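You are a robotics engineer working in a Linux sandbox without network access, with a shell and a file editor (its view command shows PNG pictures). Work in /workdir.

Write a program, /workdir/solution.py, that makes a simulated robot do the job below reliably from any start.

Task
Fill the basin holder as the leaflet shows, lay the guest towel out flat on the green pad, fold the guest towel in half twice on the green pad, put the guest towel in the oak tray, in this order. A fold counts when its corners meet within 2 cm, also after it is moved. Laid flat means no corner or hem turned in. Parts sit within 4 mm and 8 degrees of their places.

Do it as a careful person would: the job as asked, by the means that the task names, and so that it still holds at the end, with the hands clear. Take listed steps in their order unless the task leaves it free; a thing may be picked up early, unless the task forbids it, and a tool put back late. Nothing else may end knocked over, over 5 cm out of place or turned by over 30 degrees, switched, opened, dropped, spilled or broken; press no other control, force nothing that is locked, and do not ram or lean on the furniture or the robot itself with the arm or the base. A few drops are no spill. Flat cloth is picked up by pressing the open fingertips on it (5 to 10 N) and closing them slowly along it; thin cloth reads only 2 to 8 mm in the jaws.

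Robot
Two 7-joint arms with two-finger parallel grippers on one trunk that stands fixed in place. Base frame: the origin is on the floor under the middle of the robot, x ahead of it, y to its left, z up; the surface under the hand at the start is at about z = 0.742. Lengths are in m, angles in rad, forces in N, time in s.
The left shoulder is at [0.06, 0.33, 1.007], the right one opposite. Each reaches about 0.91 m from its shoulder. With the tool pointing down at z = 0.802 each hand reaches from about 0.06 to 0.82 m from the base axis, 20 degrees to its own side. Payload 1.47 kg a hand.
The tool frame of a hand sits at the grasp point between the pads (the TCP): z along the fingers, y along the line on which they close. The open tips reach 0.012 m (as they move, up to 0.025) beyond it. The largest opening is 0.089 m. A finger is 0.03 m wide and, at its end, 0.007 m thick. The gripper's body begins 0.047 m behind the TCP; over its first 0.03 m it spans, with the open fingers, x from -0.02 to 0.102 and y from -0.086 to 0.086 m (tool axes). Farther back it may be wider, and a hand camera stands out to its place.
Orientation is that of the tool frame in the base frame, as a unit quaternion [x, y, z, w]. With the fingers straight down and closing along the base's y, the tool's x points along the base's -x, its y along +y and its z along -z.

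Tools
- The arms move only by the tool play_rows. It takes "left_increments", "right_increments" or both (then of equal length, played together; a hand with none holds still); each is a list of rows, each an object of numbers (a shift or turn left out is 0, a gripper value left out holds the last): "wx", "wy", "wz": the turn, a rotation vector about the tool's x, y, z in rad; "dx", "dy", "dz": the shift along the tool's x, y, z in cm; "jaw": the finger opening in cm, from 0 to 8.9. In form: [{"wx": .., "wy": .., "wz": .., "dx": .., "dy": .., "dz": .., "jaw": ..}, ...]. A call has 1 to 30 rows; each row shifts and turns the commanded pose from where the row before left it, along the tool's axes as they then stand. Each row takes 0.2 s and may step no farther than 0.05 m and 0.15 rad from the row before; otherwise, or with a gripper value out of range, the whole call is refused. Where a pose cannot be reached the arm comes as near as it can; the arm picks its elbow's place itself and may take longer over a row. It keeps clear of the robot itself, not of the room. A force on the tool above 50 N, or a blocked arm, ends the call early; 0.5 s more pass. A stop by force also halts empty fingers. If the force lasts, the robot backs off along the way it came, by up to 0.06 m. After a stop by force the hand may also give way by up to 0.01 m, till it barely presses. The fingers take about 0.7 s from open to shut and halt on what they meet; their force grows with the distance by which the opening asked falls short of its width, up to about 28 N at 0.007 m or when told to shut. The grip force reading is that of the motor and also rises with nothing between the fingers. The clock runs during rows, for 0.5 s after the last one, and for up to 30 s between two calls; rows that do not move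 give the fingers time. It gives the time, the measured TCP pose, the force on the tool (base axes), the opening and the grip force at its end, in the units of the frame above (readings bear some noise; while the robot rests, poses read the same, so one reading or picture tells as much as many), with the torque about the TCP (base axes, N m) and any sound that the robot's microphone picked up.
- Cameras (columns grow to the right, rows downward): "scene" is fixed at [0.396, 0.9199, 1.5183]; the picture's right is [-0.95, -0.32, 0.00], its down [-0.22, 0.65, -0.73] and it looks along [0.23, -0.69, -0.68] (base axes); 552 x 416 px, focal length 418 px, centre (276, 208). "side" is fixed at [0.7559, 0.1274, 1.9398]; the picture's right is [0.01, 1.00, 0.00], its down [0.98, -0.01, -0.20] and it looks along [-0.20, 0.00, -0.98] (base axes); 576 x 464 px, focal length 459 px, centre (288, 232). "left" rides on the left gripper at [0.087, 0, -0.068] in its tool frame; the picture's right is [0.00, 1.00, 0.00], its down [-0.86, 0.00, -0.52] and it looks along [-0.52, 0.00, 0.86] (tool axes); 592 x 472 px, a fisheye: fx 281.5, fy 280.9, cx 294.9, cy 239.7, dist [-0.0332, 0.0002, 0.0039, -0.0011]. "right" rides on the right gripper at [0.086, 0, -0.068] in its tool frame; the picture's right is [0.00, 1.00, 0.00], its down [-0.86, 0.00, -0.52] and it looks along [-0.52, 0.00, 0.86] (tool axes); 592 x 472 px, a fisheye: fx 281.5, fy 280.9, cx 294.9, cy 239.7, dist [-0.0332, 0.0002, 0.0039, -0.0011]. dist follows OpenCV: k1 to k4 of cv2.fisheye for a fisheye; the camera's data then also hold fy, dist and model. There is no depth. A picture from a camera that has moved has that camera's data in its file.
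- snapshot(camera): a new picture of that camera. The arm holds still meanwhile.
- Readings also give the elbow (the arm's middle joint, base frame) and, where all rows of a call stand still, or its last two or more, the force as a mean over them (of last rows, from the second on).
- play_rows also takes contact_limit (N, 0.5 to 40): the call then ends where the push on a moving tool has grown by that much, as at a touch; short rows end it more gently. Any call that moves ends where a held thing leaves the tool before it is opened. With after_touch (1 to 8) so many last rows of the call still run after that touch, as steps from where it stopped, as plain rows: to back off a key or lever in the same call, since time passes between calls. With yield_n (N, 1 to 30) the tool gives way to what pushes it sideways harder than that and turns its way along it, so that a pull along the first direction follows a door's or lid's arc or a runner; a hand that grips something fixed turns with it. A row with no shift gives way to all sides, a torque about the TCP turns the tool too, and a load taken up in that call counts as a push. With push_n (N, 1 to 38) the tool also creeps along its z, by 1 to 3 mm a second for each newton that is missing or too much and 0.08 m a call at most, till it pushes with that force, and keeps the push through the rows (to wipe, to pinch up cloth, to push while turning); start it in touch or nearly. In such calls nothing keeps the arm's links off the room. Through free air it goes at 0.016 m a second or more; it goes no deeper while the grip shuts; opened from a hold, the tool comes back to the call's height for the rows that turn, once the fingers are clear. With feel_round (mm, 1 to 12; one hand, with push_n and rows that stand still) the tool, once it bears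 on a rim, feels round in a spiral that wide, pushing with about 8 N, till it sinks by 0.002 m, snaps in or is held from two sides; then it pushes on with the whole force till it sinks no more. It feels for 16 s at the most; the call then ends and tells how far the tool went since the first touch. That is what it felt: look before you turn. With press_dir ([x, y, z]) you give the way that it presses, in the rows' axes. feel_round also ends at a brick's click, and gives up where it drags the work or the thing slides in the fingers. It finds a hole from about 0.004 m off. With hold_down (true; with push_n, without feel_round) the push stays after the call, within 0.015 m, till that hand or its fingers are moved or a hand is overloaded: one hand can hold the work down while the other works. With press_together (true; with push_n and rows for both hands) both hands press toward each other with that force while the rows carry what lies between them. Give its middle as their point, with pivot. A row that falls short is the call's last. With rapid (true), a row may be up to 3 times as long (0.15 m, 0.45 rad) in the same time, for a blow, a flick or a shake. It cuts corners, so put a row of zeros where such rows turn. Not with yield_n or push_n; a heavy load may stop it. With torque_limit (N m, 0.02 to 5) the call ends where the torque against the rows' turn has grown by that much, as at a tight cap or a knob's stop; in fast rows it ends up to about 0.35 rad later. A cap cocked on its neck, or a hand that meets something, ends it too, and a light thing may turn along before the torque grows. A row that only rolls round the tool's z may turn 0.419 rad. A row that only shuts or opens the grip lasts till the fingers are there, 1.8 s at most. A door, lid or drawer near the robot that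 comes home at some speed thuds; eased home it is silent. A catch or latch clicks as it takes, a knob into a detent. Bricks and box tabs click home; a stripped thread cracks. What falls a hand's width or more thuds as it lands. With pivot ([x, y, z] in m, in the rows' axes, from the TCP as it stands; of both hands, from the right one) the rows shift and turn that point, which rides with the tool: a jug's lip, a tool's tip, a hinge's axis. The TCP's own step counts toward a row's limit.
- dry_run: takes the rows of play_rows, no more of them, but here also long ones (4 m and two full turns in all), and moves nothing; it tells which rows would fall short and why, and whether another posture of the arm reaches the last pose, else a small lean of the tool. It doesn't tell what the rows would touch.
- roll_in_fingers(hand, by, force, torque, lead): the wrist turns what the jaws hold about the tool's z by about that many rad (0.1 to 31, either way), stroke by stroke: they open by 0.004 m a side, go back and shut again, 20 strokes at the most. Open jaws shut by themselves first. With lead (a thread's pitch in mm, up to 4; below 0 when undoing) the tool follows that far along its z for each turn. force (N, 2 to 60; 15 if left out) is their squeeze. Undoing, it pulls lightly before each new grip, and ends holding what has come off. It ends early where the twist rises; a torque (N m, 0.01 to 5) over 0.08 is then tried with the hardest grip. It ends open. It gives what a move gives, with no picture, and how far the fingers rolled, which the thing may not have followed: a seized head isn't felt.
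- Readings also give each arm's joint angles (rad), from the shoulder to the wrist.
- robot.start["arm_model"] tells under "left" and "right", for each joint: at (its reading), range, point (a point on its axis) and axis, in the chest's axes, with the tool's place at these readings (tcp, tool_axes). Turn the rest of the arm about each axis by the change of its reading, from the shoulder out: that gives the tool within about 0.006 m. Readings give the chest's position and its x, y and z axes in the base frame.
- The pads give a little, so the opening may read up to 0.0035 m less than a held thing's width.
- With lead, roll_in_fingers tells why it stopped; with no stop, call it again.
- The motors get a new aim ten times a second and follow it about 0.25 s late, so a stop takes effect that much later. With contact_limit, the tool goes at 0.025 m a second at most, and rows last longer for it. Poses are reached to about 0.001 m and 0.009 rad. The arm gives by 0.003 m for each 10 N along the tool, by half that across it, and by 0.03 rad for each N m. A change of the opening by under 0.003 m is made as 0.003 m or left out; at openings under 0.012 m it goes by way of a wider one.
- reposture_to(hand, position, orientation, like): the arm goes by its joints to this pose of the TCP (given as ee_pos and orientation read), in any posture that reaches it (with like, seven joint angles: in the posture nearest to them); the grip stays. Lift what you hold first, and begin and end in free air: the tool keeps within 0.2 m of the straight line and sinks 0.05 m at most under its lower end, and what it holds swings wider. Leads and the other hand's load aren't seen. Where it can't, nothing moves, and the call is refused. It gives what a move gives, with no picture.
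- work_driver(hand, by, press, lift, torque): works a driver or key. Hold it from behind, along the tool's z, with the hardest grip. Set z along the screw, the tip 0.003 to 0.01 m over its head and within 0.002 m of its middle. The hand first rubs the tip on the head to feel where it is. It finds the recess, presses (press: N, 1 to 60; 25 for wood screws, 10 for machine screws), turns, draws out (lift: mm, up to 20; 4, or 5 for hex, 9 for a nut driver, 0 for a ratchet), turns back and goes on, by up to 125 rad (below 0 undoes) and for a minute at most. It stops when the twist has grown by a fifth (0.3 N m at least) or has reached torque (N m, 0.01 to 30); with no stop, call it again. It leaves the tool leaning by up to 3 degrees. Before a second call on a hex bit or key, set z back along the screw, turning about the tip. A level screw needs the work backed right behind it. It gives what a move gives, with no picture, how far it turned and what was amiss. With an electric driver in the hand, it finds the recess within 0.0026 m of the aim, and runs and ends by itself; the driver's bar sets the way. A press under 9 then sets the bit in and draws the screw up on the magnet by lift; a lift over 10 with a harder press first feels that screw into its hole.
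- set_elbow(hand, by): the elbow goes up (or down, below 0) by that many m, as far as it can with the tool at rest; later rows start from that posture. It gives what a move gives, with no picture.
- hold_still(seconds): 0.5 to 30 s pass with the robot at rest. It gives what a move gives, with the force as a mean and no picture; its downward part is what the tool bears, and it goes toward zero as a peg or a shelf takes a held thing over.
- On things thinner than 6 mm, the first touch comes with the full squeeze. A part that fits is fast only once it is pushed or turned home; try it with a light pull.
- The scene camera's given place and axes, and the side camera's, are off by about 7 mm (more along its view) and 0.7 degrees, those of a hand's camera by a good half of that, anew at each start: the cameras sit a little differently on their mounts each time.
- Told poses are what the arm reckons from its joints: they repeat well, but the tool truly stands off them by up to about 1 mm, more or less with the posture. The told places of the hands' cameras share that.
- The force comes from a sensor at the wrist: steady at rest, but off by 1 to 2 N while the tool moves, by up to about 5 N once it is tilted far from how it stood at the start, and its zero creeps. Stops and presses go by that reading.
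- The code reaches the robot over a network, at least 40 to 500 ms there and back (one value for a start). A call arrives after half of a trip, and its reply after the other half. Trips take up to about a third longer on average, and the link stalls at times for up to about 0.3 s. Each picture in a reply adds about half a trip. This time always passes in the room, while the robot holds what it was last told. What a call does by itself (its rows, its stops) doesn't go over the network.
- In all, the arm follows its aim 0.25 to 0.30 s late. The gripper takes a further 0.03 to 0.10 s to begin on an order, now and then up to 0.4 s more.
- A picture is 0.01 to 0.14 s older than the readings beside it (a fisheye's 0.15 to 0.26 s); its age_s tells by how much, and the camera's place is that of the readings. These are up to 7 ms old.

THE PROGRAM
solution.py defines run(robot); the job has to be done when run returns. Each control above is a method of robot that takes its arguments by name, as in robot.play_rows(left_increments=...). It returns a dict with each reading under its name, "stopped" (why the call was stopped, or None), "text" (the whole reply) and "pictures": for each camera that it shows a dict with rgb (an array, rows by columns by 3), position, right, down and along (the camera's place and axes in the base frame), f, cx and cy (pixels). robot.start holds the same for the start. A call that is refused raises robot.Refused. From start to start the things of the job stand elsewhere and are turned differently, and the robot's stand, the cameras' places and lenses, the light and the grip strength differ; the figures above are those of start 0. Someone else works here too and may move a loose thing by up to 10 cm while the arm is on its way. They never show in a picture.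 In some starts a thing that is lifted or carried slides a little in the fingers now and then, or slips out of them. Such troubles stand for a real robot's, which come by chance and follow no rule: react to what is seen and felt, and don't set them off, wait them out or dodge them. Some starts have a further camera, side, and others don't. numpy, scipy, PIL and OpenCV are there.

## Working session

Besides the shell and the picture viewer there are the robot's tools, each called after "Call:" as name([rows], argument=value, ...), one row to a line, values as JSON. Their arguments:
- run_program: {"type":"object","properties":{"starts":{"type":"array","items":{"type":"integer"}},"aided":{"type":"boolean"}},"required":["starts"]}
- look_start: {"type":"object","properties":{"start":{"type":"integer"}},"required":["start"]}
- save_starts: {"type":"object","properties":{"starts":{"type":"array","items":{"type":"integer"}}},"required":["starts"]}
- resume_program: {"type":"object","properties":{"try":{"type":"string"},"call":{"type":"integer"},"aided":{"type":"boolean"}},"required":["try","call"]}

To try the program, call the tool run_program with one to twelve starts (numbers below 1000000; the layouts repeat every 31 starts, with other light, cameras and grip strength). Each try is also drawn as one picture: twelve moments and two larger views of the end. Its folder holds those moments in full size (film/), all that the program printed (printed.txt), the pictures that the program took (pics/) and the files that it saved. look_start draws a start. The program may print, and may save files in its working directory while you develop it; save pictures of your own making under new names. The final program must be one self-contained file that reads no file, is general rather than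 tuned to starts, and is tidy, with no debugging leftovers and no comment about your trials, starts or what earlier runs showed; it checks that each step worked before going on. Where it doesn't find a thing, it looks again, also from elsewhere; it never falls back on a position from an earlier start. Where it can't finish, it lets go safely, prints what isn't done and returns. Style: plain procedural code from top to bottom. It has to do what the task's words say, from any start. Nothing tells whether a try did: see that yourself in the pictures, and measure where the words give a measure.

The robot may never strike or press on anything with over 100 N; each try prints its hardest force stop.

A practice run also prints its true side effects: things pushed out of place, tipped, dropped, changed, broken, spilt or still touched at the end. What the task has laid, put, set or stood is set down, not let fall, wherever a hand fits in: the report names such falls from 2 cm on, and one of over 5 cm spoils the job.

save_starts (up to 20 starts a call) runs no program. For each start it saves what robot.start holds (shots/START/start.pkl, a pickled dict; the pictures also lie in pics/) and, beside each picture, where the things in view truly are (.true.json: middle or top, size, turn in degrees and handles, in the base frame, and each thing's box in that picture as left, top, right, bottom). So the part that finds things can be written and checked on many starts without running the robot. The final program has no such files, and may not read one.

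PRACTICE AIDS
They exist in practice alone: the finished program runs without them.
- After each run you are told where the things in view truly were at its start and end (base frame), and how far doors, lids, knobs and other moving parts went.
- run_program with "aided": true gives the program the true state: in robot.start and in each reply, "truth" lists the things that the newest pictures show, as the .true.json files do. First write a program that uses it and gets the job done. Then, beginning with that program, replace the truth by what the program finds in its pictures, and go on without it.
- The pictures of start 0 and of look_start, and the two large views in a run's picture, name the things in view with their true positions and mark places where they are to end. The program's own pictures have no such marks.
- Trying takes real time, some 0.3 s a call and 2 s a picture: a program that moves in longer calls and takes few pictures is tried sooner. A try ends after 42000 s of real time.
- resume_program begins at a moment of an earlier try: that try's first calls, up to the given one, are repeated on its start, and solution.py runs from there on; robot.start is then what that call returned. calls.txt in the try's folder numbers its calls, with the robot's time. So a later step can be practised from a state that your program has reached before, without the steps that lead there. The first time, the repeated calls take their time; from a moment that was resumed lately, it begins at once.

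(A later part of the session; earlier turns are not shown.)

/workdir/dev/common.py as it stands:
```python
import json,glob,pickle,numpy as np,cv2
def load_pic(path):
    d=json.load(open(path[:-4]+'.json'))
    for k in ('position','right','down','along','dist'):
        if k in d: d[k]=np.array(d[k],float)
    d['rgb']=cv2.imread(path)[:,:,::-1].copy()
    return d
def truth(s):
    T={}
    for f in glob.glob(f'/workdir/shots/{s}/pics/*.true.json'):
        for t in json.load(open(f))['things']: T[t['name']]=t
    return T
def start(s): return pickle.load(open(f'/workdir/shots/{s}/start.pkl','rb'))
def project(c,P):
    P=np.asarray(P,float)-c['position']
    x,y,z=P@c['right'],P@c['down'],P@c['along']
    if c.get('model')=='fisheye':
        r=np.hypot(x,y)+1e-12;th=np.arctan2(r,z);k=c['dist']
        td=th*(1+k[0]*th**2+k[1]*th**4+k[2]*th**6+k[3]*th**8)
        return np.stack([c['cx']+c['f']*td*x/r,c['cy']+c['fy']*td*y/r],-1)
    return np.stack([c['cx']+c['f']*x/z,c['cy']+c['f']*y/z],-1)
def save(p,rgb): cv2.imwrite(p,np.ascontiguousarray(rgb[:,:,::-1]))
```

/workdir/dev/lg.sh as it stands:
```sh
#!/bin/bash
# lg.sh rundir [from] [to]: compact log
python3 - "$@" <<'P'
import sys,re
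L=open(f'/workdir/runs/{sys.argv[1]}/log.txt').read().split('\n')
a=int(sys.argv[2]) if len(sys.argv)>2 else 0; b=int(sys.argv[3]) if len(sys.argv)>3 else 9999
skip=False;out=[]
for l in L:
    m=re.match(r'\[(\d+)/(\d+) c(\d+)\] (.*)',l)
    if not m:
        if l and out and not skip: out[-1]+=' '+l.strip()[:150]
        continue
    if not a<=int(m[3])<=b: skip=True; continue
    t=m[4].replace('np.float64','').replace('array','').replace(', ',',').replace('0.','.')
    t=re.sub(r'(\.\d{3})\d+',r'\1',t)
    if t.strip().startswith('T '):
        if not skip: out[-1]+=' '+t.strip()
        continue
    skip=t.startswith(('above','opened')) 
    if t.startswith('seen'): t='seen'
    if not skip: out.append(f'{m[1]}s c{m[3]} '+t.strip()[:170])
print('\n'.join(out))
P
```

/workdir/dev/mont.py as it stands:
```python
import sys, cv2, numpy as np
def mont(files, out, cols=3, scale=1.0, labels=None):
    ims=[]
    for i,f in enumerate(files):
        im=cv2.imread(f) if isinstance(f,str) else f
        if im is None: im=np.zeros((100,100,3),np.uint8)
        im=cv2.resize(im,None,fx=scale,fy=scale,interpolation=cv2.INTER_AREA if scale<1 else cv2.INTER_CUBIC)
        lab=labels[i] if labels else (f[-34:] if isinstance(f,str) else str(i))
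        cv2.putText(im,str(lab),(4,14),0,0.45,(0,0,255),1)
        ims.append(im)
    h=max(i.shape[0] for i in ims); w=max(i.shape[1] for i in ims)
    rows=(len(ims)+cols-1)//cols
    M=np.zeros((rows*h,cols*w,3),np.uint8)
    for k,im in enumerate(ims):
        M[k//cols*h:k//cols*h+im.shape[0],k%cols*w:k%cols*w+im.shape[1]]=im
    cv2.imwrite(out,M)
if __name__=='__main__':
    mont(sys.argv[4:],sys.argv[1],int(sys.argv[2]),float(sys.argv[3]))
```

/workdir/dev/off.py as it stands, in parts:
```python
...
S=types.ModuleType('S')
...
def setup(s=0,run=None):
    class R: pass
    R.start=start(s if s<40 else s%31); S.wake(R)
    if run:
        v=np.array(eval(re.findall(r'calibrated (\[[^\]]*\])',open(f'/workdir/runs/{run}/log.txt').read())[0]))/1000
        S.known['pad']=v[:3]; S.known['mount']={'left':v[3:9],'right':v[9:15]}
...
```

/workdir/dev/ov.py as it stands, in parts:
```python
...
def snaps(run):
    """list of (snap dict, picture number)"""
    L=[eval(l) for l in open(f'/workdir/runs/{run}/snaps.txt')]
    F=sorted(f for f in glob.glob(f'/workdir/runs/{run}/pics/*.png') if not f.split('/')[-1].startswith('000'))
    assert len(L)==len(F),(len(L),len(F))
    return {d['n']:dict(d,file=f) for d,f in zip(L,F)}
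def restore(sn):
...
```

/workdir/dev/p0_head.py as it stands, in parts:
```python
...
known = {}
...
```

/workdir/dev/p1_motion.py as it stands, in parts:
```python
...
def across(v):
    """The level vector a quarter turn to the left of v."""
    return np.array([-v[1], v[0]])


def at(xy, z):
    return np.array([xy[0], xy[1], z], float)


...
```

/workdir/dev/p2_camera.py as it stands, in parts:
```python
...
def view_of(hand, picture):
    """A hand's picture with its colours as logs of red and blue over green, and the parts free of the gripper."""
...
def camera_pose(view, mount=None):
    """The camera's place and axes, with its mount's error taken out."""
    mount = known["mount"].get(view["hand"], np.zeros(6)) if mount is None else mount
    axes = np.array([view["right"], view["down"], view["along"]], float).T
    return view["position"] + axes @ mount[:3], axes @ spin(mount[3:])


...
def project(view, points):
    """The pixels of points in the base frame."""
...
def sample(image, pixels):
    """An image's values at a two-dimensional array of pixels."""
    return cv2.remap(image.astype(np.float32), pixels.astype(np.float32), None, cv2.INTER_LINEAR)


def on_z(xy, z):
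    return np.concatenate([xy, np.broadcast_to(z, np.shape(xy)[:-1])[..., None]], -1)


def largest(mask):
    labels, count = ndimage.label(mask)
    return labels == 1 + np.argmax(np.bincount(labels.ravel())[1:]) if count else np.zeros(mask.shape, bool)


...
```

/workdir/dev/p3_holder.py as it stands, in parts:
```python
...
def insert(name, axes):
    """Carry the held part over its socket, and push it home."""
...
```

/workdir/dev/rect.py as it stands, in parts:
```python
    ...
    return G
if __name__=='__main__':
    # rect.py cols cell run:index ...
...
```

```bash
cd /workdir; python3 - <<'E'
import json,glob,cv2,numpy as np
ims=[]
for s in (5,6,7,9,12,20,22,23,24,30):
    T={}
    for f in glob.glob(f'shots/{s}/pics/*.true.json'):
        d=json.load(open(f)); d=d if isinstance(d,list) else d.get('things',d)
        for t in d: T[t['name']]=t
    pc=np.array(T['green pad'].get('centre',T['green pad'].get('top'))[:2]) if 'green pad' in T else np.array([.528,0])
    cam='side' if glob.glob(f'shots/{s}/pics/000_side.png') else 'scene'
    c=json.load(open(f'shots/{s}/pics/000_{cam}.json')); im=cv2.imread(f'shots/{s}/pics/000_{cam}.png')
    X,Y=np.meshgrid(np.arange(.45,-.3,-.0025),np.arange(.75,0,-.0025),indexing='ij')
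    P=np.stack([X+pc[0],Y+pc[1],X*0+.74],-1)-c['position']
    z=P@c['along']; u=c['cx']+c['f']*(P@c['right'])/z; v=c['cy']+c['f']*(P@c['down'])/z
    o=cv2.remap(im,u.astype('f4'),v.astype('f4'),1)
    for g in np.arange(-.2,.45,.1): cv2.line(o,(0,int((.45-g)/.0025)),(300,int((.45-g)/.0025)),(0,0,255) if abs(g)<.01 else (120,120,120),1)
    for g in np.arange(.1,.75,.1): cv2.line(o,(int((.75-g)/.0025),0),(int((.75-g)/.0025),300),(0,0,255) if abs(g-.5)<.01 else (120,120,120),1)
    cv2.putText(o,f'{s} {cam}',(2,290),0,.5,(0,255,255)); ims.append(o[:300,:300])
cv2.imwrite('/tmp/m.png',np.vstack([np.hstack(ims[:5]),np.hstack(ims[5:])]))
E
```

```text
(no output)
```

View /tmp/m.png

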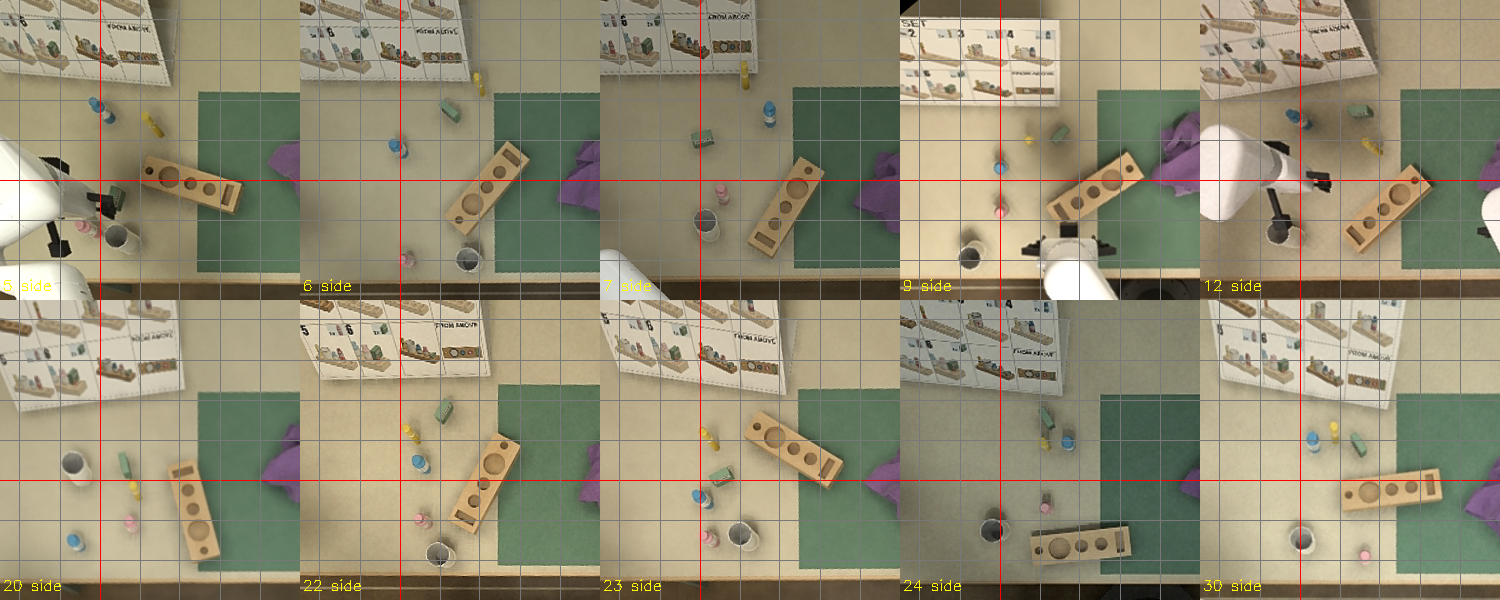

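```bash
cd /workdir; cat dev/ov.py dev/off.py | head -70; grep -h corner_view runs/024_start39/log.txt; ls runs/024_start39/pics | tail -5; sed -n 1,75p dev/p3_see.py
```

```text
# ov.py run start pic name ... : overlay
import sys; sys.path.insert(0,'/workdir/dev')
from off import *
def pic(run,n,hand='left'): return S.view_of(hand,load_pic(f'/workdir/runs/{run}/pics/{n:03d}_{hand}.png'))
def draw(v,items,scale=1):
    im=v['rgb'].astype(np.uint8)[...,::-1].copy(); im[~v['free']]=im[~v['free']]//2+np.array([60,0,0],np.uint8)
    im=cv2.resize(im,None,fx=scale,fy=scale,interpolation=cv2.INTER_CUBIC)
    for n,f in items:
        P=S.placed(f,S.edges_of(n,S.within(f,S.camera_pose(v)[0]))[0])
        for p in S.project(v,P): cv2.circle(im,tuple(np.rint((p+.5)*scale-.5).astype(int)),1,(0,0,255),-1)
    return im
def snaps(run):
    """list of (snap dict, picture number)"""
    L=[eval(l) for l in open(f'/workdir/runs/{run}/snaps.txt')]
    F=sorted(f for f in glob.glob(f'/workdir/runs/{run}/pics/*.png') if not f.split('/')[-1].startswith('000'))
    assert len(L)==len(F),(len(L),len(F))
    return {d['n']:dict(d,file=f) for d,f in zip(L,F)}
def restore(sn):
    from scipy.spatial.transform import Rotation
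    S.known['frames']={k:(np.array(v[0]),np.array(v[1])) for k,v in sn['frames'].items()}
    S.known['seated']=list(sn['seated'])
    S.known.pop('held',None)
    if sn['held']: S.known['held']={k:(np.array(v) if k in('offset','turn') else v) for k,v in sn['held'].items()}
    r=dict(S.known['reply'])
    for h in S.HANDS:
        r[h+'_ee_pos']=sn['pose'][h][0]; r[h+'_orientation']=Rotation.from_matrix(np.array(sn['pose'][h][1])).as_quat(); r[h+'_opening']=sn['open'][h]
    S.known['reply']=r
    hand='left' if 'left' in sn['file'] else 'right'
    return S.view_of(hand,load_pic(sn['file']))
def prep(run):
    s=int(run.split('start')[1]); setup(s,run)
    V=views(run)[:6]; views(run,'right')
    S.map_table(V)
    return snaps(run)
# offline harness: from off import *  -> S (namespace of the program's parts)
import sys,re,glob,types; sys.path.insert(0,'/workdir/dev')
from common import load_pic,truth,start
from mont import mont
import numpy as np,cv2
np.set_printoptions(precision=4,suppress=True,linewidth=200)
S=types.ModuleType('S')
import os
src=''.join(open(f'/workdir/dev/{n}.py').read() for n in('p0_head','p1_motion','p2_camera','p3_see','p3_holder','p4_towel') if os.path.exists(f'/workdir/dev/{n}.py'))
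S.dbg=lambda *a:None; S.dbg_state=S.dbg_map=S.dbg_fit=S.dbg_truth=S.dbg
exec(compile(src,'S','exec'),S.__dict__)
def setup(s=0,run=None):
    class R: pass
    R.start=start(s if s<40 else s%31); S.wake(R)
    if run:
        v=np.array(eval(re.findall(r'calibrated (\[[^\]]*\])',open(f'/workdir/runs/{run}/log.txt').read())[0]))/1000
        S.known['pad']=v[:3]; S.known['mount']={'left':v[3:9],'right':v[9:15]}
def views(run,hand='left'):
    return [dict(S.view_of(hand,load_pic(f)),file=f[-12:-4]) for f in sorted(glob.glob(f'/workdir/runs/{run}/pics/*_{hand}.png'))]
[371/2837 c209] corner_view [[0.42134248772922783, 0.05186978082940527], [6.65790272530563e-07, 0.9999999999997784], 0.742, 209]
[412/3257 c228] corner_view [[0.590208202964327, -0.43218632008203656], [0.994809922286995, -0.10175076667692878], 0.746, 228]
[768/6768 c400] corner_view [[0.41588718842391476, 0.057833893311781306], [0.025276432256628602, 0.9996804999460458], 0.742, 400]
[807/7044 c419] corner_view [[0.5892327416411876, -0.4284637649320152], [0.9997045329700226, -0.024307339615616798], 0.746, 419]
461_right.png
468_right.json
468_right.png
471_right.json
471_right.png
# ---------------------------------------------------------------- seeing rigid things

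CELL = 0.002
CELLS = np.moveaxis(np.mgrid[0.2:1.1:CELL, -0.75:0.8:CELL], 0, -1)


def cell_of(xy):
    """The indices of the cells at these places."""
    index = np.clip(np.rint((np.asarray(xy)[..., :2] - CELLS[0, 0]) / CELL), 0, np.array(CELLS.shape[:2]) - 1).astype(int)
    return index[..., 0], index[..., 1]


def cells_near(xy, reach):
    (top, bottom), (first, last) = cell_of([xy[:2] - reach, xy[:2] + reach])
    return CELLS[top:bottom + 1, first:last + 1]


def map_table(views):
    """Note the cells that show bare table or pad, and those of the table that are clear of the leaflet."""
    bare, shown = 0.0, 0.0
    for view in views:
        pixels = project(view, on_z(CELLS, TABLE_Z))
        bare, shown = bare + sample(pad_colour(view) | table_colour(view), pixels), shown + sample(view["free"], pixels)
    bare = largest(ndimage.binary_opening(ndimage.binary_closing(bare > 0.5 * shown + 0.1, iterations=2), iterations=4))
    x, y = np.moveaxis(pad_local(CELLS), -1, 0)
    if "table" not in known:
        paper = (tinted(BEAKER, views, on_z(CELLS, TABLE_Z)) > 0.3) & (x > 0)
        paper = ndimage.binary_opening(ndimage.binary_closing(paper, np.ones((21, 21))), np.ones((41, 41)))
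        known["table"] = (x > -PAD_HALF[0] - 0.02) & (x < 0.42) & (y < np.percentile(y[bare & (x < 0)], 99) - 0.01) & ~paper
    known["bare"] = bare & known["table"]


def placed(frame, points):
    """Points given in a frame (origin, axes), in the base frame."""
    return frame[0] + np.asarray(points, float) @ frame[1].T


def within(frame, points):
    """Points of the base frame, in a frame."""
    return (np.asarray(points, float) - frame[0]) @ frame[1]


def level_at(xy):
    return PAD_Z if (np.abs(pad_local(xy)) < PAD_HALF).all() else TABLE_Z


def upright(xy, yaw=0.0):
    return at(xy, level_at(xy)), spin(yaw * UP)


def fallen(name, xy, yaw):
    """The frame of a part that lies with its middle at this place and its top toward yaw."""
    thickness, _, height = THINGS[name]["size"]
    return at(xy - heading(yaw) * height / 2, level_at(xy) + thickness / 2), spin(yaw * UP) @ spin([0, np.pi / 2, 0])


def lies(frame):
    return frame[1][2, 2] < 0.5


def middle_of(name, frame):
    return placed(frame, THINGS[name]["size"][2] / 2 * UP)


def ring(radius, z, angles, x=0.0):
    """Points on a level circle, and its way at each."""
    return on_z([x, 0] + radius * heading(angles).T, z), on_z(heading(angles + np.pi / 2).T, 0.0)


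def segment(a, b, count):
    """Points on a straight edge, clear of its ends, and its way at each."""
    a, b = np.array(a, float), np.array(b, float)
    return a + np.linspace(0.12, 0.88, count)[:, None] * (b - a), np.tile(unit(b - a), (count, 1))
```

```bash
cd /workdir; cat > dev/cv_data.py <<'E'
# collect corner views -> /tmp/cv.pkl
from ov import *
import pickle
out=[]
for d in sorted(glob.glob('/workdir/runs/02[4-9]_start*')+glob.glob('/workdir/runs/0[3-9]?_start*')):
    run=d.split('/')[-1]
    if not os.path.exists(d+'/log.txt'): continue
    log=open(d+'/log.txt').read()
    C=[eval(x) for x in re.findall(r'corner_view (\[.*\])',log)]
    if not C: continue
    try: setup(int(run.split('start')[1]),run); sn=snaps(run)
    except Exception as e: print(run,e); continue
    for corner,along,floor,n in C:
        prev=[k for k in sn if k<n and 'right' in sn[k]['file']][-3:]
        for k in prev: restore(sn[k])
        v=restore(sn[n])
        T=None
        for k in sorted(k for k in sn if k<=n):
            for t in sn[k]['truth']:
                if t['name']=='guest towel': T=np.array(t['own_corners'])
        out.append(dict(run=run,n=n,corner=np.array(corner),along=np.array(along),floor=floor,file=sn[n]['file'],T=T,mount=dict(S.known['mount']),tint=dict(S.known['tint'])))
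pickle.dump(out,open('/tmp/cv.pkl','wb')); print(len(out))
E
cd dev && python3 cv_data.py && cat > cv_show.py <<'E'
from ov import *
import pickle
D=pickle.load(open('/tmp/cv.pkl','rb'))
def load(d):
    S.known['mount']=d['mount']; S.known['tint']=dict(d['tint']); return S.view_of('right',load_pic(d['file']))
if __name__=='__main__':
    a,b=int(sys.argv[1]),int(sys.argv[2]); ims=[]
    setup(0)
    for d in D[a:b]:
        v=load(d); al=d['along']; U,Z=np.meshgrid(np.arange(-.075,.025,.00033),np.arange(.045,-.012,-.00033))
        P=S.on_z(d['corner']+U[...,None]*al,d['floor']+Z)
        px=S.project(v,P).astype('f4'); im=cv2.remap(v['rgb'],px,None,cv2.INTER_CUBIC); im=np.clip(im*1.35,0,255).astype('u1')[...,::-1].copy()
        o,_=S.camera_pose(v); n=S.at(S.across(al),0)
        for c in d['T']:
            r=c-o; q=o+r*((S.at(d['corner'],0)-o)@n)/(r@n)
            cv2.circle(im,(int(((q[:2]-d['corner'])@al+.075)/.00033),int((.045-q[2]+d['floor'])/.00033)),2,(0,255,255),-1)
        M=np.linalg.norm(d['T'][:,None,:2]-d['T'][None,:,:2],axis=-1).max()
        cv2.putText(im,f"{d['run'][-2:]}:{d['n']} {1000*M:.0f}",(2,12),0,.45,(255,255,255)); ims.append(im)
    while len(ims)%5: ims.append(ims[0]*0)
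    cv2.imwrite('/tmp/m.png',np.vstack([np.hstack(ims[i:i+5]) for i in range(0,len(ims),5)]))
E
python3 cv_show.py 0 35
```

```text
34
```

View /tmp/m.png

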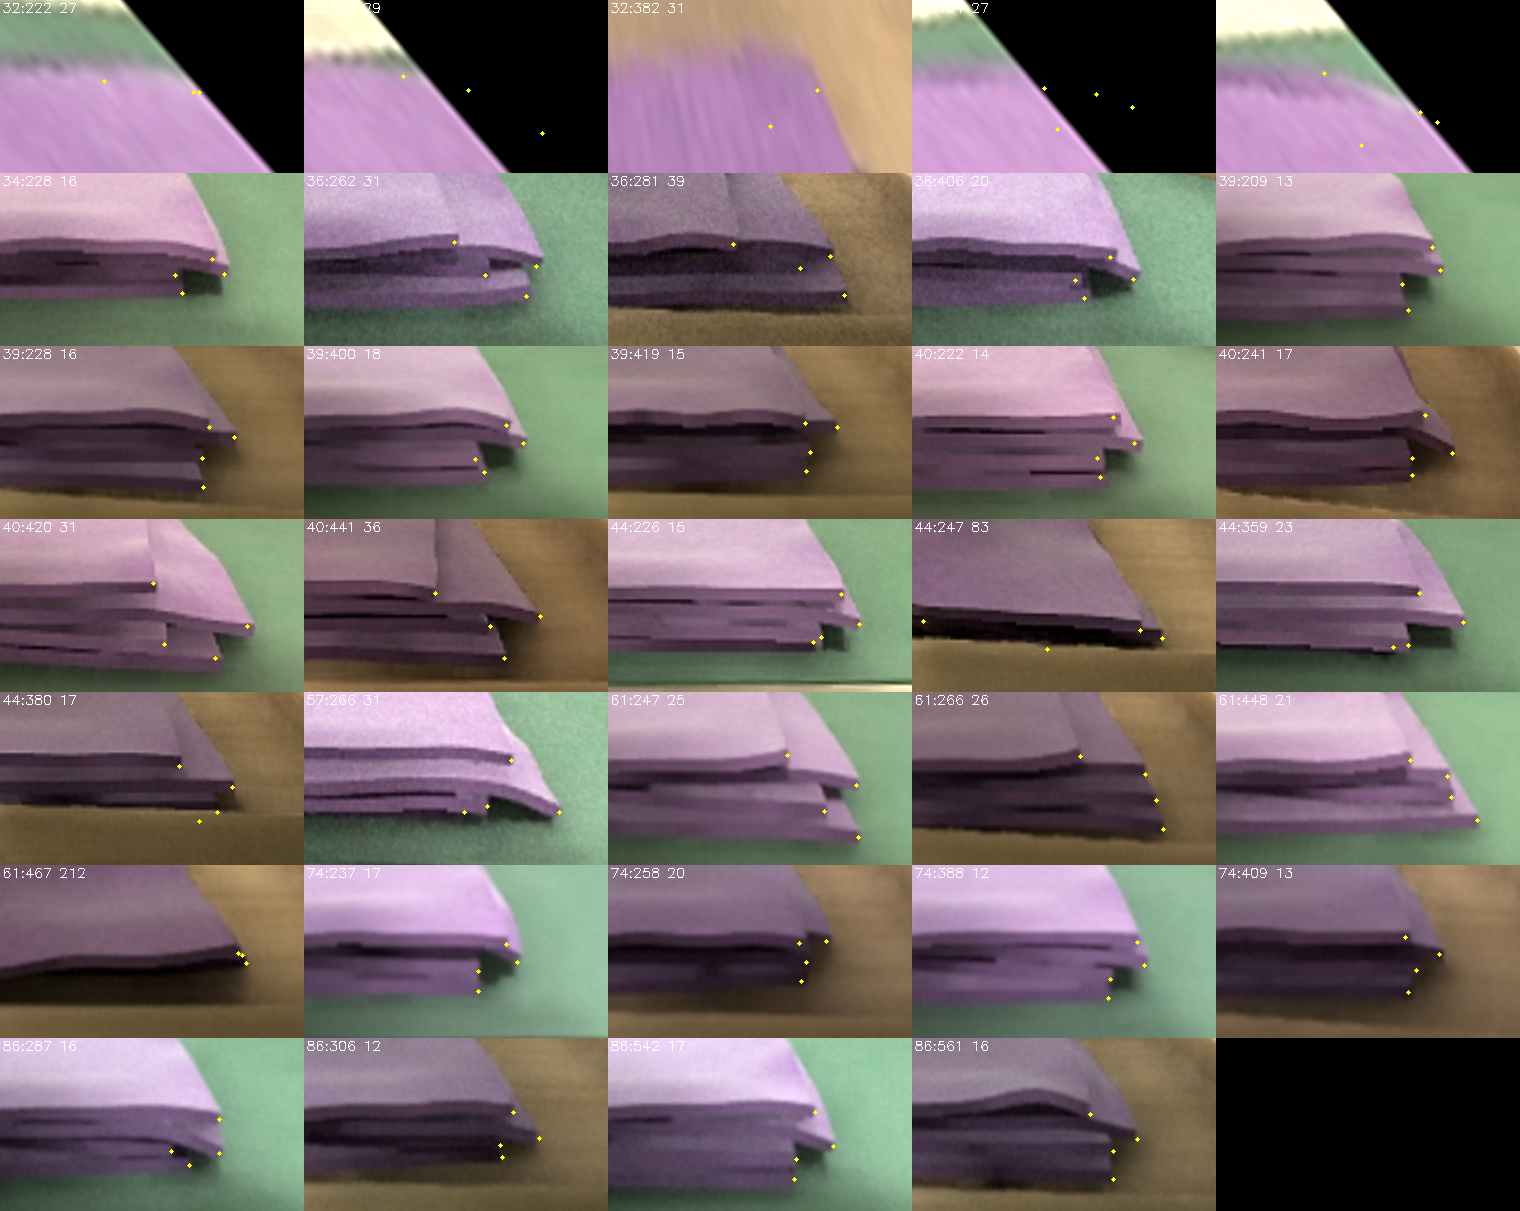

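```bash
cd /workdir/dev; python3 - <<'E'
s=open('ov.py').read()
s=s.replace("F=sorted(f for f in glob.glob(f'/workdir/runs/{run}/pics/*.png') if not f.split('/')[-1].startswith('000'))","F=sorted((f for f in glob.glob(f'/workdir/runs/{run}/pics/*.png') if not f.split('/')[-1].startswith('000')),key=lambda f:int(f.split('/')[-1].split('_')[0]))")
open('ov.py','w').write(s)
E
python3 cv_data.py; cat > stair.py <<'E'
def edge_end(contrast, row):
    """Follow a level edge from this row of the first column. Gives the column where it ends."""
    seen = []
    for column in range(contrast.shape[1]):
        row += np.argmax(contrast[row - 1:row + 2, column]) - 1
        row = np.clip(row, 1, len(contrast) - 2)
        seen.append(contrast[row, column])
        if column > 10 and max(seen[-3:]) < 0.45 * np.median(seen[-30:]):
            return column - 2
    return column


def stagger(view, corner, along, floor):
    """How far apart the layers of the folded towel end, as a view of the side with its hems shows it."""
    step = 0.0005
    heights, places = np.mgrid[0.05:-0.015:-step, -0.085:0.03:step]
    pixels = project(view, on_z(corner + places[..., None] * along, floor + heights))
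    light, blue = (ndimage.gaussian_filter(sample(view[name], pixels), (1, 2)) for name in ("light", "blue"))
    cloth = np.clip((blue - np.median(blue[:, -10:])) / (np.median(blue[:50, :50]) - np.median(blue[:, -10:])), 0, 1)
    mask = largest(cloth > 0.5)
    ends = {}
    for name, image, least in (("top", light, 0.1), ("bottom", cloth, 0.3)):
        contrast = np.zeros_like(image)
        contrast[3:-3] = (image[:-6] - image[6:]) * mask[:-6]
        first = contrast[:, :12].mean(1)
        rows = np.flatnonzero((first > least) & (first == ndimage.maximum_filter1d(first, 7)))
        if not len(rows):
            return None
        row = rows[0] if name == "top" else rows[-1]
        ends[name] = row, edge_end(contrast, row)
    tip = np.flatnonzero(mask[ends["top"][0] - 6:].sum(0) > 2).max()
    return ends, tip, mask
E
cat > cv_test.py <<'E'
from cv_show import *
setup(0); exec(open('stair.py').read(),S.__dict__)
ims=[]
for d in D:
    v=load(d); al=d['along']; r=S.stagger(v,d['corner'],al,d['floor'])
    H,U=np.mgrid[0.05:-0.015:-.0005,-0.085:0.03:.0005]
    px=S.project(v,S.on_z(d['corner']+U[...,None]*al,d['floor']+H)).astype('f4'); im=np.clip(cv2.remap(v['rgb'],px,None,cv2.INTER_CUBIC)*1.35,0,255).astype('u1')[...,::-1].copy()
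    T=d['T'][np.argsort(d['T'][:,2])]; u=T[:,:2]@al; M=np.linalg.norm(T[:,None,:2]-T[None,:,:2],axis=-1).max()
    s='none'
    if r:
        e,tip,mask=r
        cs,_=cv2.findContours(mask.astype('u1'),0,1); cv2.drawContours(im,cs,-1,(255,255,255),1)
        for k,c in(('top',(0,255,255)),('bottom',(0,0,255))): cv2.circle(im,(e[k][1],int(e[k][0])),2,c,-1); cv2.circle(im,(2,int(e[k][0])),2,c,-1)
        cv2.line(im,(tip,0),(tip,10),(255,0,0),1)
        s=f"top {(tip-e['top'][1])/2:.0f} bot {(tip-e['bottom'][1])/2:.0f} h {(e['bottom'][0]-e['top'][0])/2:.0f}"
    print(d['run'][-2:],d['n'],d['floor'],f'MAX {1000*M:.0f} true',np.rint(1000*(u.max()-u)).astype(int),s)
    cv2.putText(im,f"{d['run'][-2:]}:{d['n']} {1000*M:.0f}",(2,12),0,.45,(255,255,255)); ims.append(im)
ims=ims[int(sys.argv[1]):][:42]
while len(ims)%6: ims.append(ims[0]*0)
cv2.imwrite('/tmp/m.png',np.vstack([np.hstack(ims[i:i+6]) for i in range(0,len(ims),6)]))
E
python3 cv_test.py 0
```

```text
34
32 222 0.742 MAX 27 true [21 27  0 13] top 26 bot 0 h 28
32 362 0.742 MAX 29 true [27 27  0 19] top 8 bot 26 h 28
32 382 0.746 MAX 31 true [30  0 18 16] top 14 bot 26 h 23
32 484 0.742 MAX 27 true [27 23  0 19] top 22 bot 22 h 29
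32 716 0.742 MAX 29 true [29  0 24 15] top 32 bot 24 h 30
34 228 0.742 MAX 16 true [14 16  0  5] top 28 bot 14 h 29
36 262 0.742 MAX 31 true [ 7 19  0 30] top 45 bot 3 h 32
36 281 0.746 MAX 39 true [ 0 13  0 37] top 56 bot 0 h 31
36 406 0.742 MAX 20 true [17  0 20  9] top 30 bot 16 h 32
39 209 0.742 MAX 13 true [12 13  0  2] top 4 bot 11 h 34
39 228 0.746 MAX 16 true [13 11  0  9] top 8 bot 11 h 24
39 400 0.742 MAX 18 true [14 17  0  6] top 31 bot 12 h 32
39 419 0.746 MAX 15 true [12 11  0 13] top 36 bot 10 h 32
40 222 0.742 MAX 14 true [12 13  0  7] top 26 bot 11 h 34
40 241 0.746 MAX 17 true [15  0 15 11] top 9 bot 14 h 24
40 420 0.742 MAX 31 true [13 29  0 31] top 34 bot 10 h 33
40 441 0.746 MAX 36 true [15 18  0 36] top 34 bot 10 h 29
44 226 0.742 MAX 15 true [14 13  0  5] top 30 bot 12 h 30
44 247 0.746 MAX 83 true [82 40  0 10] top 0 bot 0 h 5
44 359 0.742 MAX 23 true [23 20  0 14] top 42 bot 18 h 30
44 380 0.746 MAX 17 true [11  6  0 17] top 18 bot 5 h 16
57 266 0.742 MAX 31 true [31  0 24 14] top 16 bot 22 h 23
61 247 0.742 MAX 25 true [ 4 14  0 24] top 22 bot 0 h 33
61 266 0.746 MAX 26 true [ 0  1  2 26] top 28 bot 0 h 22
61 448 0.742 MAX 21 true [ 0  7  8 21] top 28 bot -0 h 34
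61 467 0.746 MAX 212 true [168   0   3   8] top -0 bot -2 h 4
74 237 0.742 MAX 17 true [15  0 15  6] top 20 bot 14 h 32
74 258 0.746 MAX 20 true [11  9  0 13] top 2 bot 8 h 32
74 388 0.742 MAX 12 true [12 11  0  2] top 28 bot 12 h 32
74 409 0.746 MAX 13 true [12  8  0 13] top 24 bot 9 h 32
86 287 0.742 MAX 16 true [10 16  1  0] top 25 bot 10 h 32
86 306 0.746 MAX 12 true [11 12  0  8] top 13 bot 12 h 32
86 542 0.742 MAX 17 true [14 13  0  5] top 30 bot 12 h 34
86 561 0.746 MAX 16 true [11  9  0 16] top 15 bot 8 h 24
```

View /tmp/m.png

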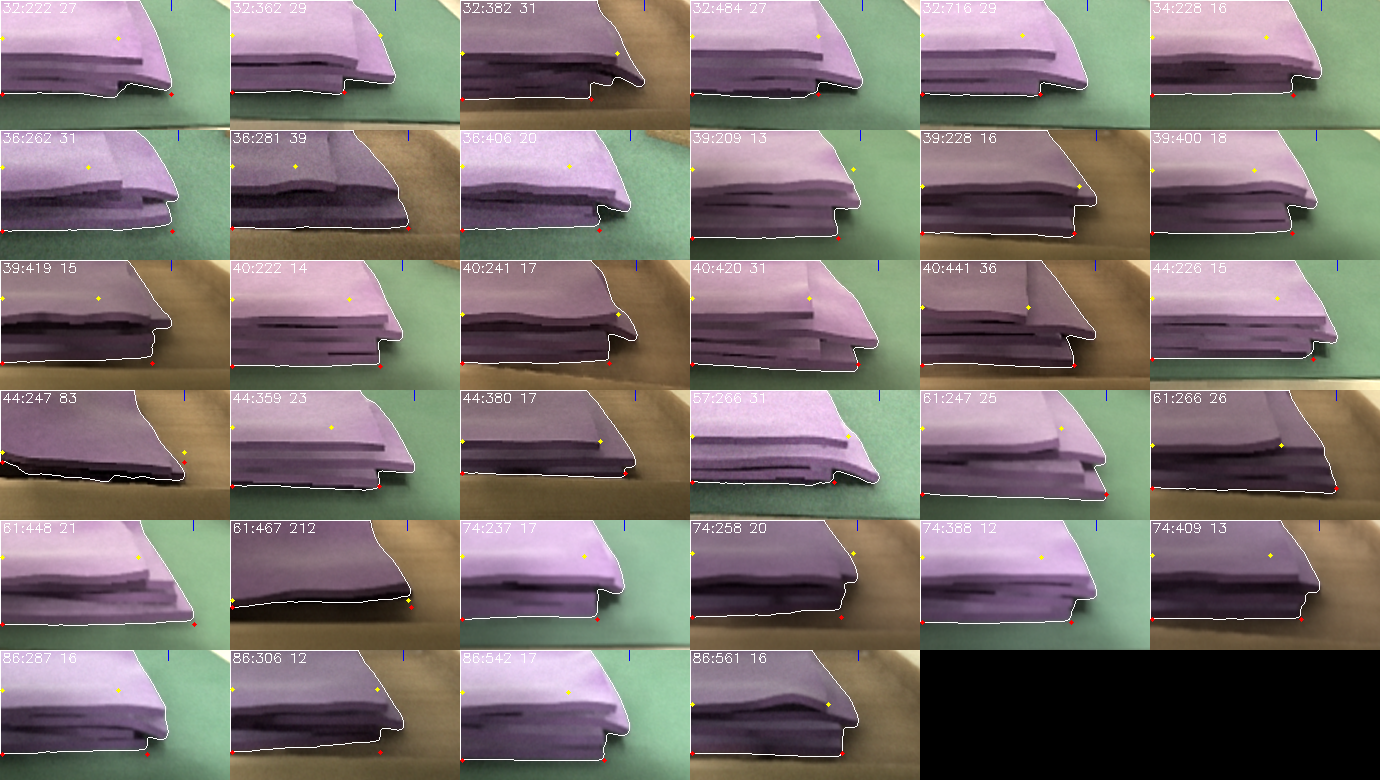

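```bash
cd /workdir/dev; sed -i 's/("top", light, 0.1)/("top", light, 0.22)/; s/        if not len(rows):/        if name=="top": print(np.round(first[(first > .08) \& (first == ndimage.maximum_filter1d(first, 7))],2)[:3],end=" ")\n        if not len(rows):/' stair.py; python3 cv_test.py 0
```

```text
[0.12 0.76 0.1 ] 32 222 0.742 MAX 27 true [21 27  0 13] top 14 bot 0 h 20
[0.11 0.64 0.82] 32 362 0.742 MAX 29 true [27 27  0 19] top 18 bot 26 h 19
[0.9  0.18 0.26] 32 382 0.746 MAX 31 true [30  0 18 16] top 14 bot 26 h 23
[0.11 0.81 0.17] 32 484 0.742 MAX 27 true [27 23  0 19] top 20 bot 22 h 22
[0.13 0.77 0.27] 32 716 0.742 MAX 29 true [29  0 24 15] top 16 bot 24 h 22
[0.16 0.52 0.6 ] 34 228 0.742 MAX 16 true [14 16  0  5] top 4 bot 14 h 20
[0.16 0.6  0.52] 36 262 0.742 MAX 31 true [ 7 19  0 30] top 28 bot 3 h 20
[0.1  0.74 0.88] 36 281 0.746 MAX 39 true [ 0 13  0 37] top 4 bot 0 h 21
[0.15 0.72 0.6 ] 36 406 0.742 MAX 20 true [17  0 20  9] top 7 bot 16 h 22
[0.17 0.53 0.37] 39 209 0.742 MAX 13 true [12 13  0  2] top 4 bot 11 h 26
[0.81 0.63 0.41] 39 228 0.746 MAX 16 true [13 11  0  9] top 8 bot 11 h 24
[0.22 0.72 0.41] 39 400 0.742 MAX 18 true [14 17  0  6] top 31 bot 12 h 32
[0.11 0.7  1.53] 39 419 0.746 MAX 15 true [12 11  0 13] top 0 bot 10 h 24
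[0.19 0.53 0.23] 40 222 0.742 MAX 14 true [12 13  0  7] top 7 bot 11 h 24
[0.79 0.84 0.5 ] 40 241 0.746 MAX 17 true [15  0 15 11] top 9 bot 14 h 24
[0.13 0.65 0.11] 40 420 0.742 MAX 31 true [13 29  0 31] top 32 bot 10 h 26
[0.47 0.72 0.38] 40 441 0.746 MAX 36 true [15 18  0 36] top 34 bot 10 h 29
[0.17 0.54 0.28] 44 226 0.742 MAX 15 true [14 13  0  5] top 6 bot 12 h 22
[0.6  0.92] 44 247 0.746 MAX 83 true [82 40  0 10] top 0 bot 0 h 5
[0.14 0.72 0.22] 44 359 0.742 MAX 23 true [23 20  0 14] top 14 bot 18 h 22
[1.  0.6] 44 380 0.746 MAX 17 true [11  6  0 17] top 18 bot 5 h 16
[0.1  0.85 0.42] 57 266 0.742 MAX 31 true [31  0 24 14] top 16 bot 22 h 23
[0.15 0.61 0.45] 61 247 0.742 MAX 25 true [ 4 14  0 24] top 24 bot 0 h 24
[0.09 0.67 0.62] 61 266 0.746 MAX 26 true [ 0  1  2 26] top 28 bot 0 h 22
[0.18 0.56 0.45] 61 448 0.742 MAX 21 true [ 0  7  8 21] top 22 bot -0 h 24
[0.9] 61 467 0.746 MAX 212 true [168   0   3   8] top -0 bot -2 h 4
[0.16 0.59 0.65] 74 237 0.742 MAX 17 true [15  0 15  6] top 4 bot 14 h 21
[0.14 0.88 0.85] 74 258 0.746 MAX 20 true [11  9  0 13] top -0 bot 8 h 20
[0.16 0.57 0.66] 74 388 0.742 MAX 12 true [12 11  0  2] top 3 bot 12 h 23
[0.11 0.72 0.64] 74 409 0.746 MAX 13 true [12  8  0 13] top -0 bot 9 h 23
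[0.18 0.78 0.43] 86 287 0.742 MAX 16 true [10 16  1  0] top 2 bot 10 h 23
[0.1  0.75 0.73] 86 306 0.746 MAX 12 true [11 12  0  8] top 7 bot 12 h 22
[0.14 0.71 0.27] 86 542 0.742 MAX 17 true [14 13  0  5] top 6 bot 12 h 27
[0.09 0.84 0.77] 86 561 0.746 MAX 16 true [11  9  0 16] top 15 bot 8 h 24
```

View /tmp/m.png

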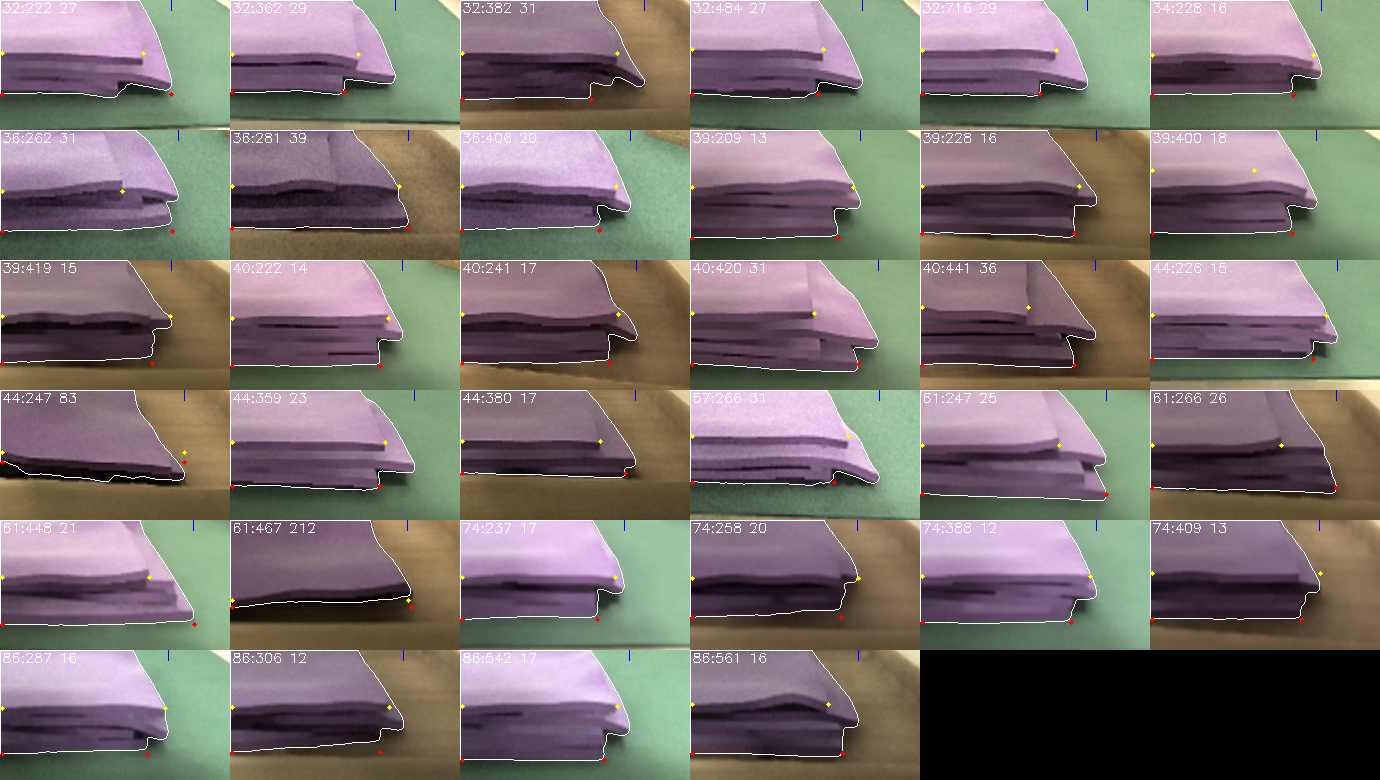

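```bash
cd /workdir; dev/lg.sh 024_start44 223 247; echo; dev/lg.sh 024_start34 225 239; echo; dev/lg.sh 024_start36 403 416; python3 - <<'E'
import sys; sys.path.insert(0,'/workdir/dev')
from ov import *
ims=[]
for run,n in(('024_start44',236),('024_start39',218),('024_start34',225),('024_start36',403),('024_start74',385),('024_start44',244)):
    sn=snaps(run); k=min((k for k in sn if 'right' in sn[k]['file']),key=lambda k:abs(k-n)); im=cv2.imread(sn[k]['file']); cv2.putText(im,f'{run} {k}',(5,20),0,.7,(0,255,255),2); ims.append(cv2.resize(im,None,fx=.8,fy=.8))
cv2.imwrite('/tmp/m.png',np.vstack([np.hstack(ims[:3]),np.hstack(ims[3:])]))
E
```

```text
408s c223 seen T [[.416,.178,.745],[.41,.179,.75],[.412,.192,.753],[.414,.187,.762]] .26 .781
408s c223 == fold2 rect [.482,.082] .010 .230 .145 MAX 14 rel [[-6,1],[-4,14],[-2,9]] open .26 top .781
414s c226 corner_view [[.413,.184],[-.010,.999],.742,226]
416s c227 == width .06
429s c231 shut r[.483,.151,.777] F[.4,3.8,4.8] o15.6 T [[.437,.169,.761],[.429,.173,.769],[.432,.182,.773],[.429,.166,.795]] .22 .797
436s c235 track oak tray [-.  .  .] .43
436s c235 locate oak tray (([ .586,-.296, .74 ]),np.False_) [((.82),0),((.81),0),((.69),0)]
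439s c237 track oak tray [-. -.  .] .77
442s c238 laid r[.648,-.286,.801] F[-.7,-.3,.1] o7.6 T [[.614,-.229,.749],[.66,-.219,.76],[.678,-.238,.777],[.655,-.221,.819]] .23 .819
450s c244 track oak tray [. . .] .78
450s c244 seen T [[.611,-.23,.749],[.655,-.217,.749],[.694,-.226,.749],[.685,-.218,.756]] .26 .786
450s c244 == tray rect [.576,-.281] 1.493 .214 .156 MAX 83 rel [[44,13],[83,4],[74,12]] open .26 top .786
456s c247 corner_view [[.685,-.220],[.996,-.078],.746,247]

478s c225 seen T [[.427,.183,.745],[.429,.181,.75],[.426,.197,.752],[.422,.192,.759]] .27 .78
478s c225 == fold2 rect [.493,.09] .011 .227 .146 MAX 16 rel [[2,-2],[-1,14],[-5,9]] open .27 top .78
485s c228 corner_view [[.422,.197],[-.011,.999],.742,228]
487s c229 == width .072
501s c233 shut r[.492,.15,.78] F[-.1,5.2,5.9] o1.0 T [[.444,.163,.762],[.447,.159,.765],[.444,.171,.754],[.436,.176,.781]] .23 .799
503s c234 TROUBLE the fingers hold only some of the towel's layers
510s c239 seen T [[.431,.182,.745],[.429,.179,.75],[.426,.195,.751],[.421,.188,.76]] .27 .779
510s c239 long edge .25 None

779s c403 seen T [[.428,.163,.745],[.428,.16,.751],[.43,.18,.75],[.425,.171,.76]] .26 .782
779s c403 == fold2 rect [.495,.071] .028 .229 .148 MAX 20 rel [[2,17],[0,-3],[-3,8]] open .26 top .782
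786s c406 corner_view [[.426,.180],[-.028,.999],.742,406]
788s c407 == width .072
802s c411 shut r[.482,.133,.78] F[1.1,5.5,5.4] o11.3 T [[.438,.151,.762],[.438,.146,.765],[.443,.15,.779],[.432,.122,.797]] .23 .797
803s c412 TROUBLE the fingers hold only some of the towel's layers
```

View /tmp/m.png

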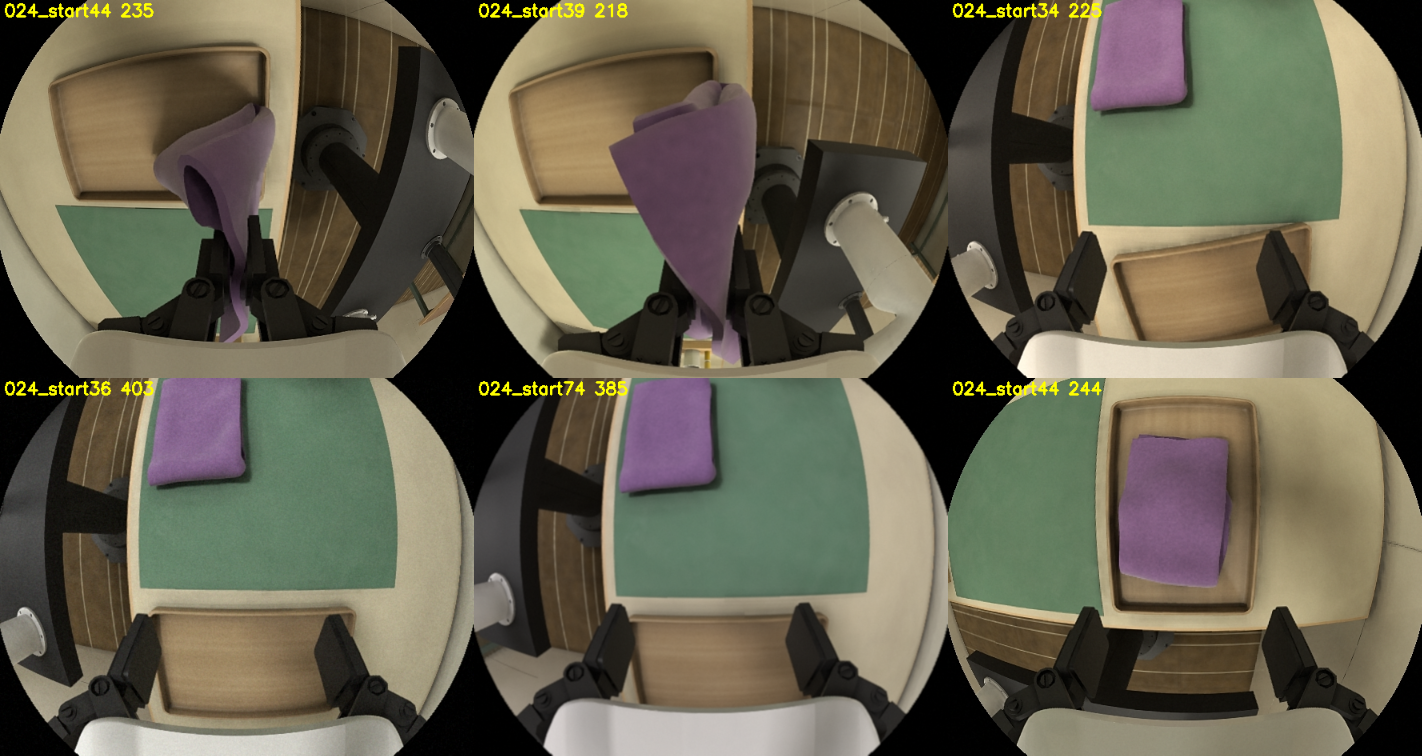

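```bash
cd /workdir; python3 - <<'E'
import ast,glob,numpy as np,os
for d in sorted(glob.glob('/workdir/runs/024_start*')+glob.glob('/workdir/runs/018_start*')+glob.glob('/workdir/runs/019_start*')):
    first={};last={};out=[]
    if not os.path.exists(d+'/snaps.txt'): continue
    for l in open(d+'/snaps.txt'):
        s=eval(l,{'np':np,'array':np.array})
        for t in s['truth']:
            k=t['name']
            if k in('towel tray','green pad') or 'centre' not in t: continue
            c=np.array(t['centre'])
            if k=='guest towel':
                if k in last and s['n']<110 and np.linalg.norm(c-last[k])>.01: out.append(f"towel c{s['n']} {np.round(c-last[k],3)}")
            elif k in last and np.linalg.norm((c-last[k])[:2])>.015 and abs(c[2]-last[k][2])<.003 and k in('oak tray','basin holder'): out.append(f"{k} c{s['n']} {np.round(c-last[k],3)[:2]}")
            last[k]=c
    print(d[-11:],out[:4])
E
grep -h -m3 "locate oak" runs/024_start34/log.txt; ls runs/024_start34 | grep -v png; cat runs/024_start34/printed.txt | tail -3
```

```text
018_start10 []
018_start13 []
018_start18 []
018_start20 ['basin holder c138 [0.003 0.039]']
018_start23 ['basin holder c121 [0.003 0.04 ]']
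018_start25 []
018_start26 []
018_start29 []
018_start55 ['basin holder c142 [0.    0.044]']
/018_start7 []
/019_start1 ['towel c32 [-0.041 -0.162  0.014]', 'towel c47 [-0.017  0.035 -0.02 ]', 'towel c57 [ 0.002 -0.091  0.037]', 'towel c68 [-0.061  0.156 -0.04 ]']
019_start10 ['towel c36 [ 0.022 -0.195  0.017]', 'towel c47 [-0.102  0.099 -0.025]', 'towel c60 [ 0.092  0.1   -0.009]', 'towel c76 [ 0.002  0.02  -0.002]']
019_start13 ['towel c32 [-0.121 -0.205  0.02 ]', 'towel c43 [-0.051  0.139 -0.032]', 'towel c56 [ 0.068  0.044 -0.006]', 'towel c72 [0.024 0.01  0.   ]']
019_start16 ['towel c32 [-0.038 -0.176  0.025]', 'towel c43 [-0.093  0.115 -0.034]', 'towel c56 [ 0.085  0.098 -0.007]', 'towel c72 [ 0.01   0.009 -0.004]']
019_start19 ['towel c32 [-0.069 -0.237  0.012]', 'towel c43 [-0.063  0.079 -0.025]', 'towel c57 [ 0.103  0.086 -0.006]', 'towel c85 [-0.072  0.004  0.003]']
/019_start2 ['towel c32 [-0.059 -0.21   0.018]', 'towel c43 [-0.062  0.155 -0.029]', 'towel c56 [ 0.093  0.038 -0.006]', 'towel c84 [-0.071  0.003  0.003]']
/019_start3 ['towel c32 [-0.033 -0.126  0.008]', 'towel c47 [-0.007  0.018 -0.016]', 'towel c57 [ 0.011 -0.082  0.033]', 'towel c68 [-0.085  0.149 -0.035]']
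/019_start8 ['towel c32 [ 0.027 -0.137  0.009]', 'towel c48 [-0.01   0.018 -0.017]', 'towel c62 [-0.016 -0.006  0.018]', 'towel c73 [-0.023  0.054 -0.021]']
024_start32 ['oak tray c768 [-0.022 -0.031]', 'oak tray c818 [-0.015 -0.024]']
024_start34 []
024_start36 ['basin holder c127 [0.001 0.042]', 'oak tray c533 [-0.052  0.032]', 'oak tray c595 [ 0.033 -0.002]']
024_start39 []
024_start40 ['basin holder c128 [-0.007  0.038]']
024_start44 ['oak tray c298 [-0.021  0.003]']
024_start51 ['basin holder c119 [-0.001  0.042]']
024_start54 ['basin holder c130 [-0.002  0.05 ]']
024_start57 []
024_start61 ['basin holder c154 [-0.003  0.042]']
024_start74 ['basin holder c143 [-0.008  0.035]']
024_start86 ['basin holder c192 [0.001 0.044]']
[226/847 c119] locate oak tray (array([ 0.589, -0.334,  0.74 ]), np.False_) [(np.float64(0.72), 0), (np.float64(0.66), 0), (np.float64(0.65), 0)]
calls.txt
film
joints.txt
log.txt
pics
printed.txt
snaps.txt
solution.py
Trying again, as the towel shows no side corner
Stopping, as the towel does not come to lie flat
Not done: lay the towel flat, fold the towel twice, put the towel in the tray
```

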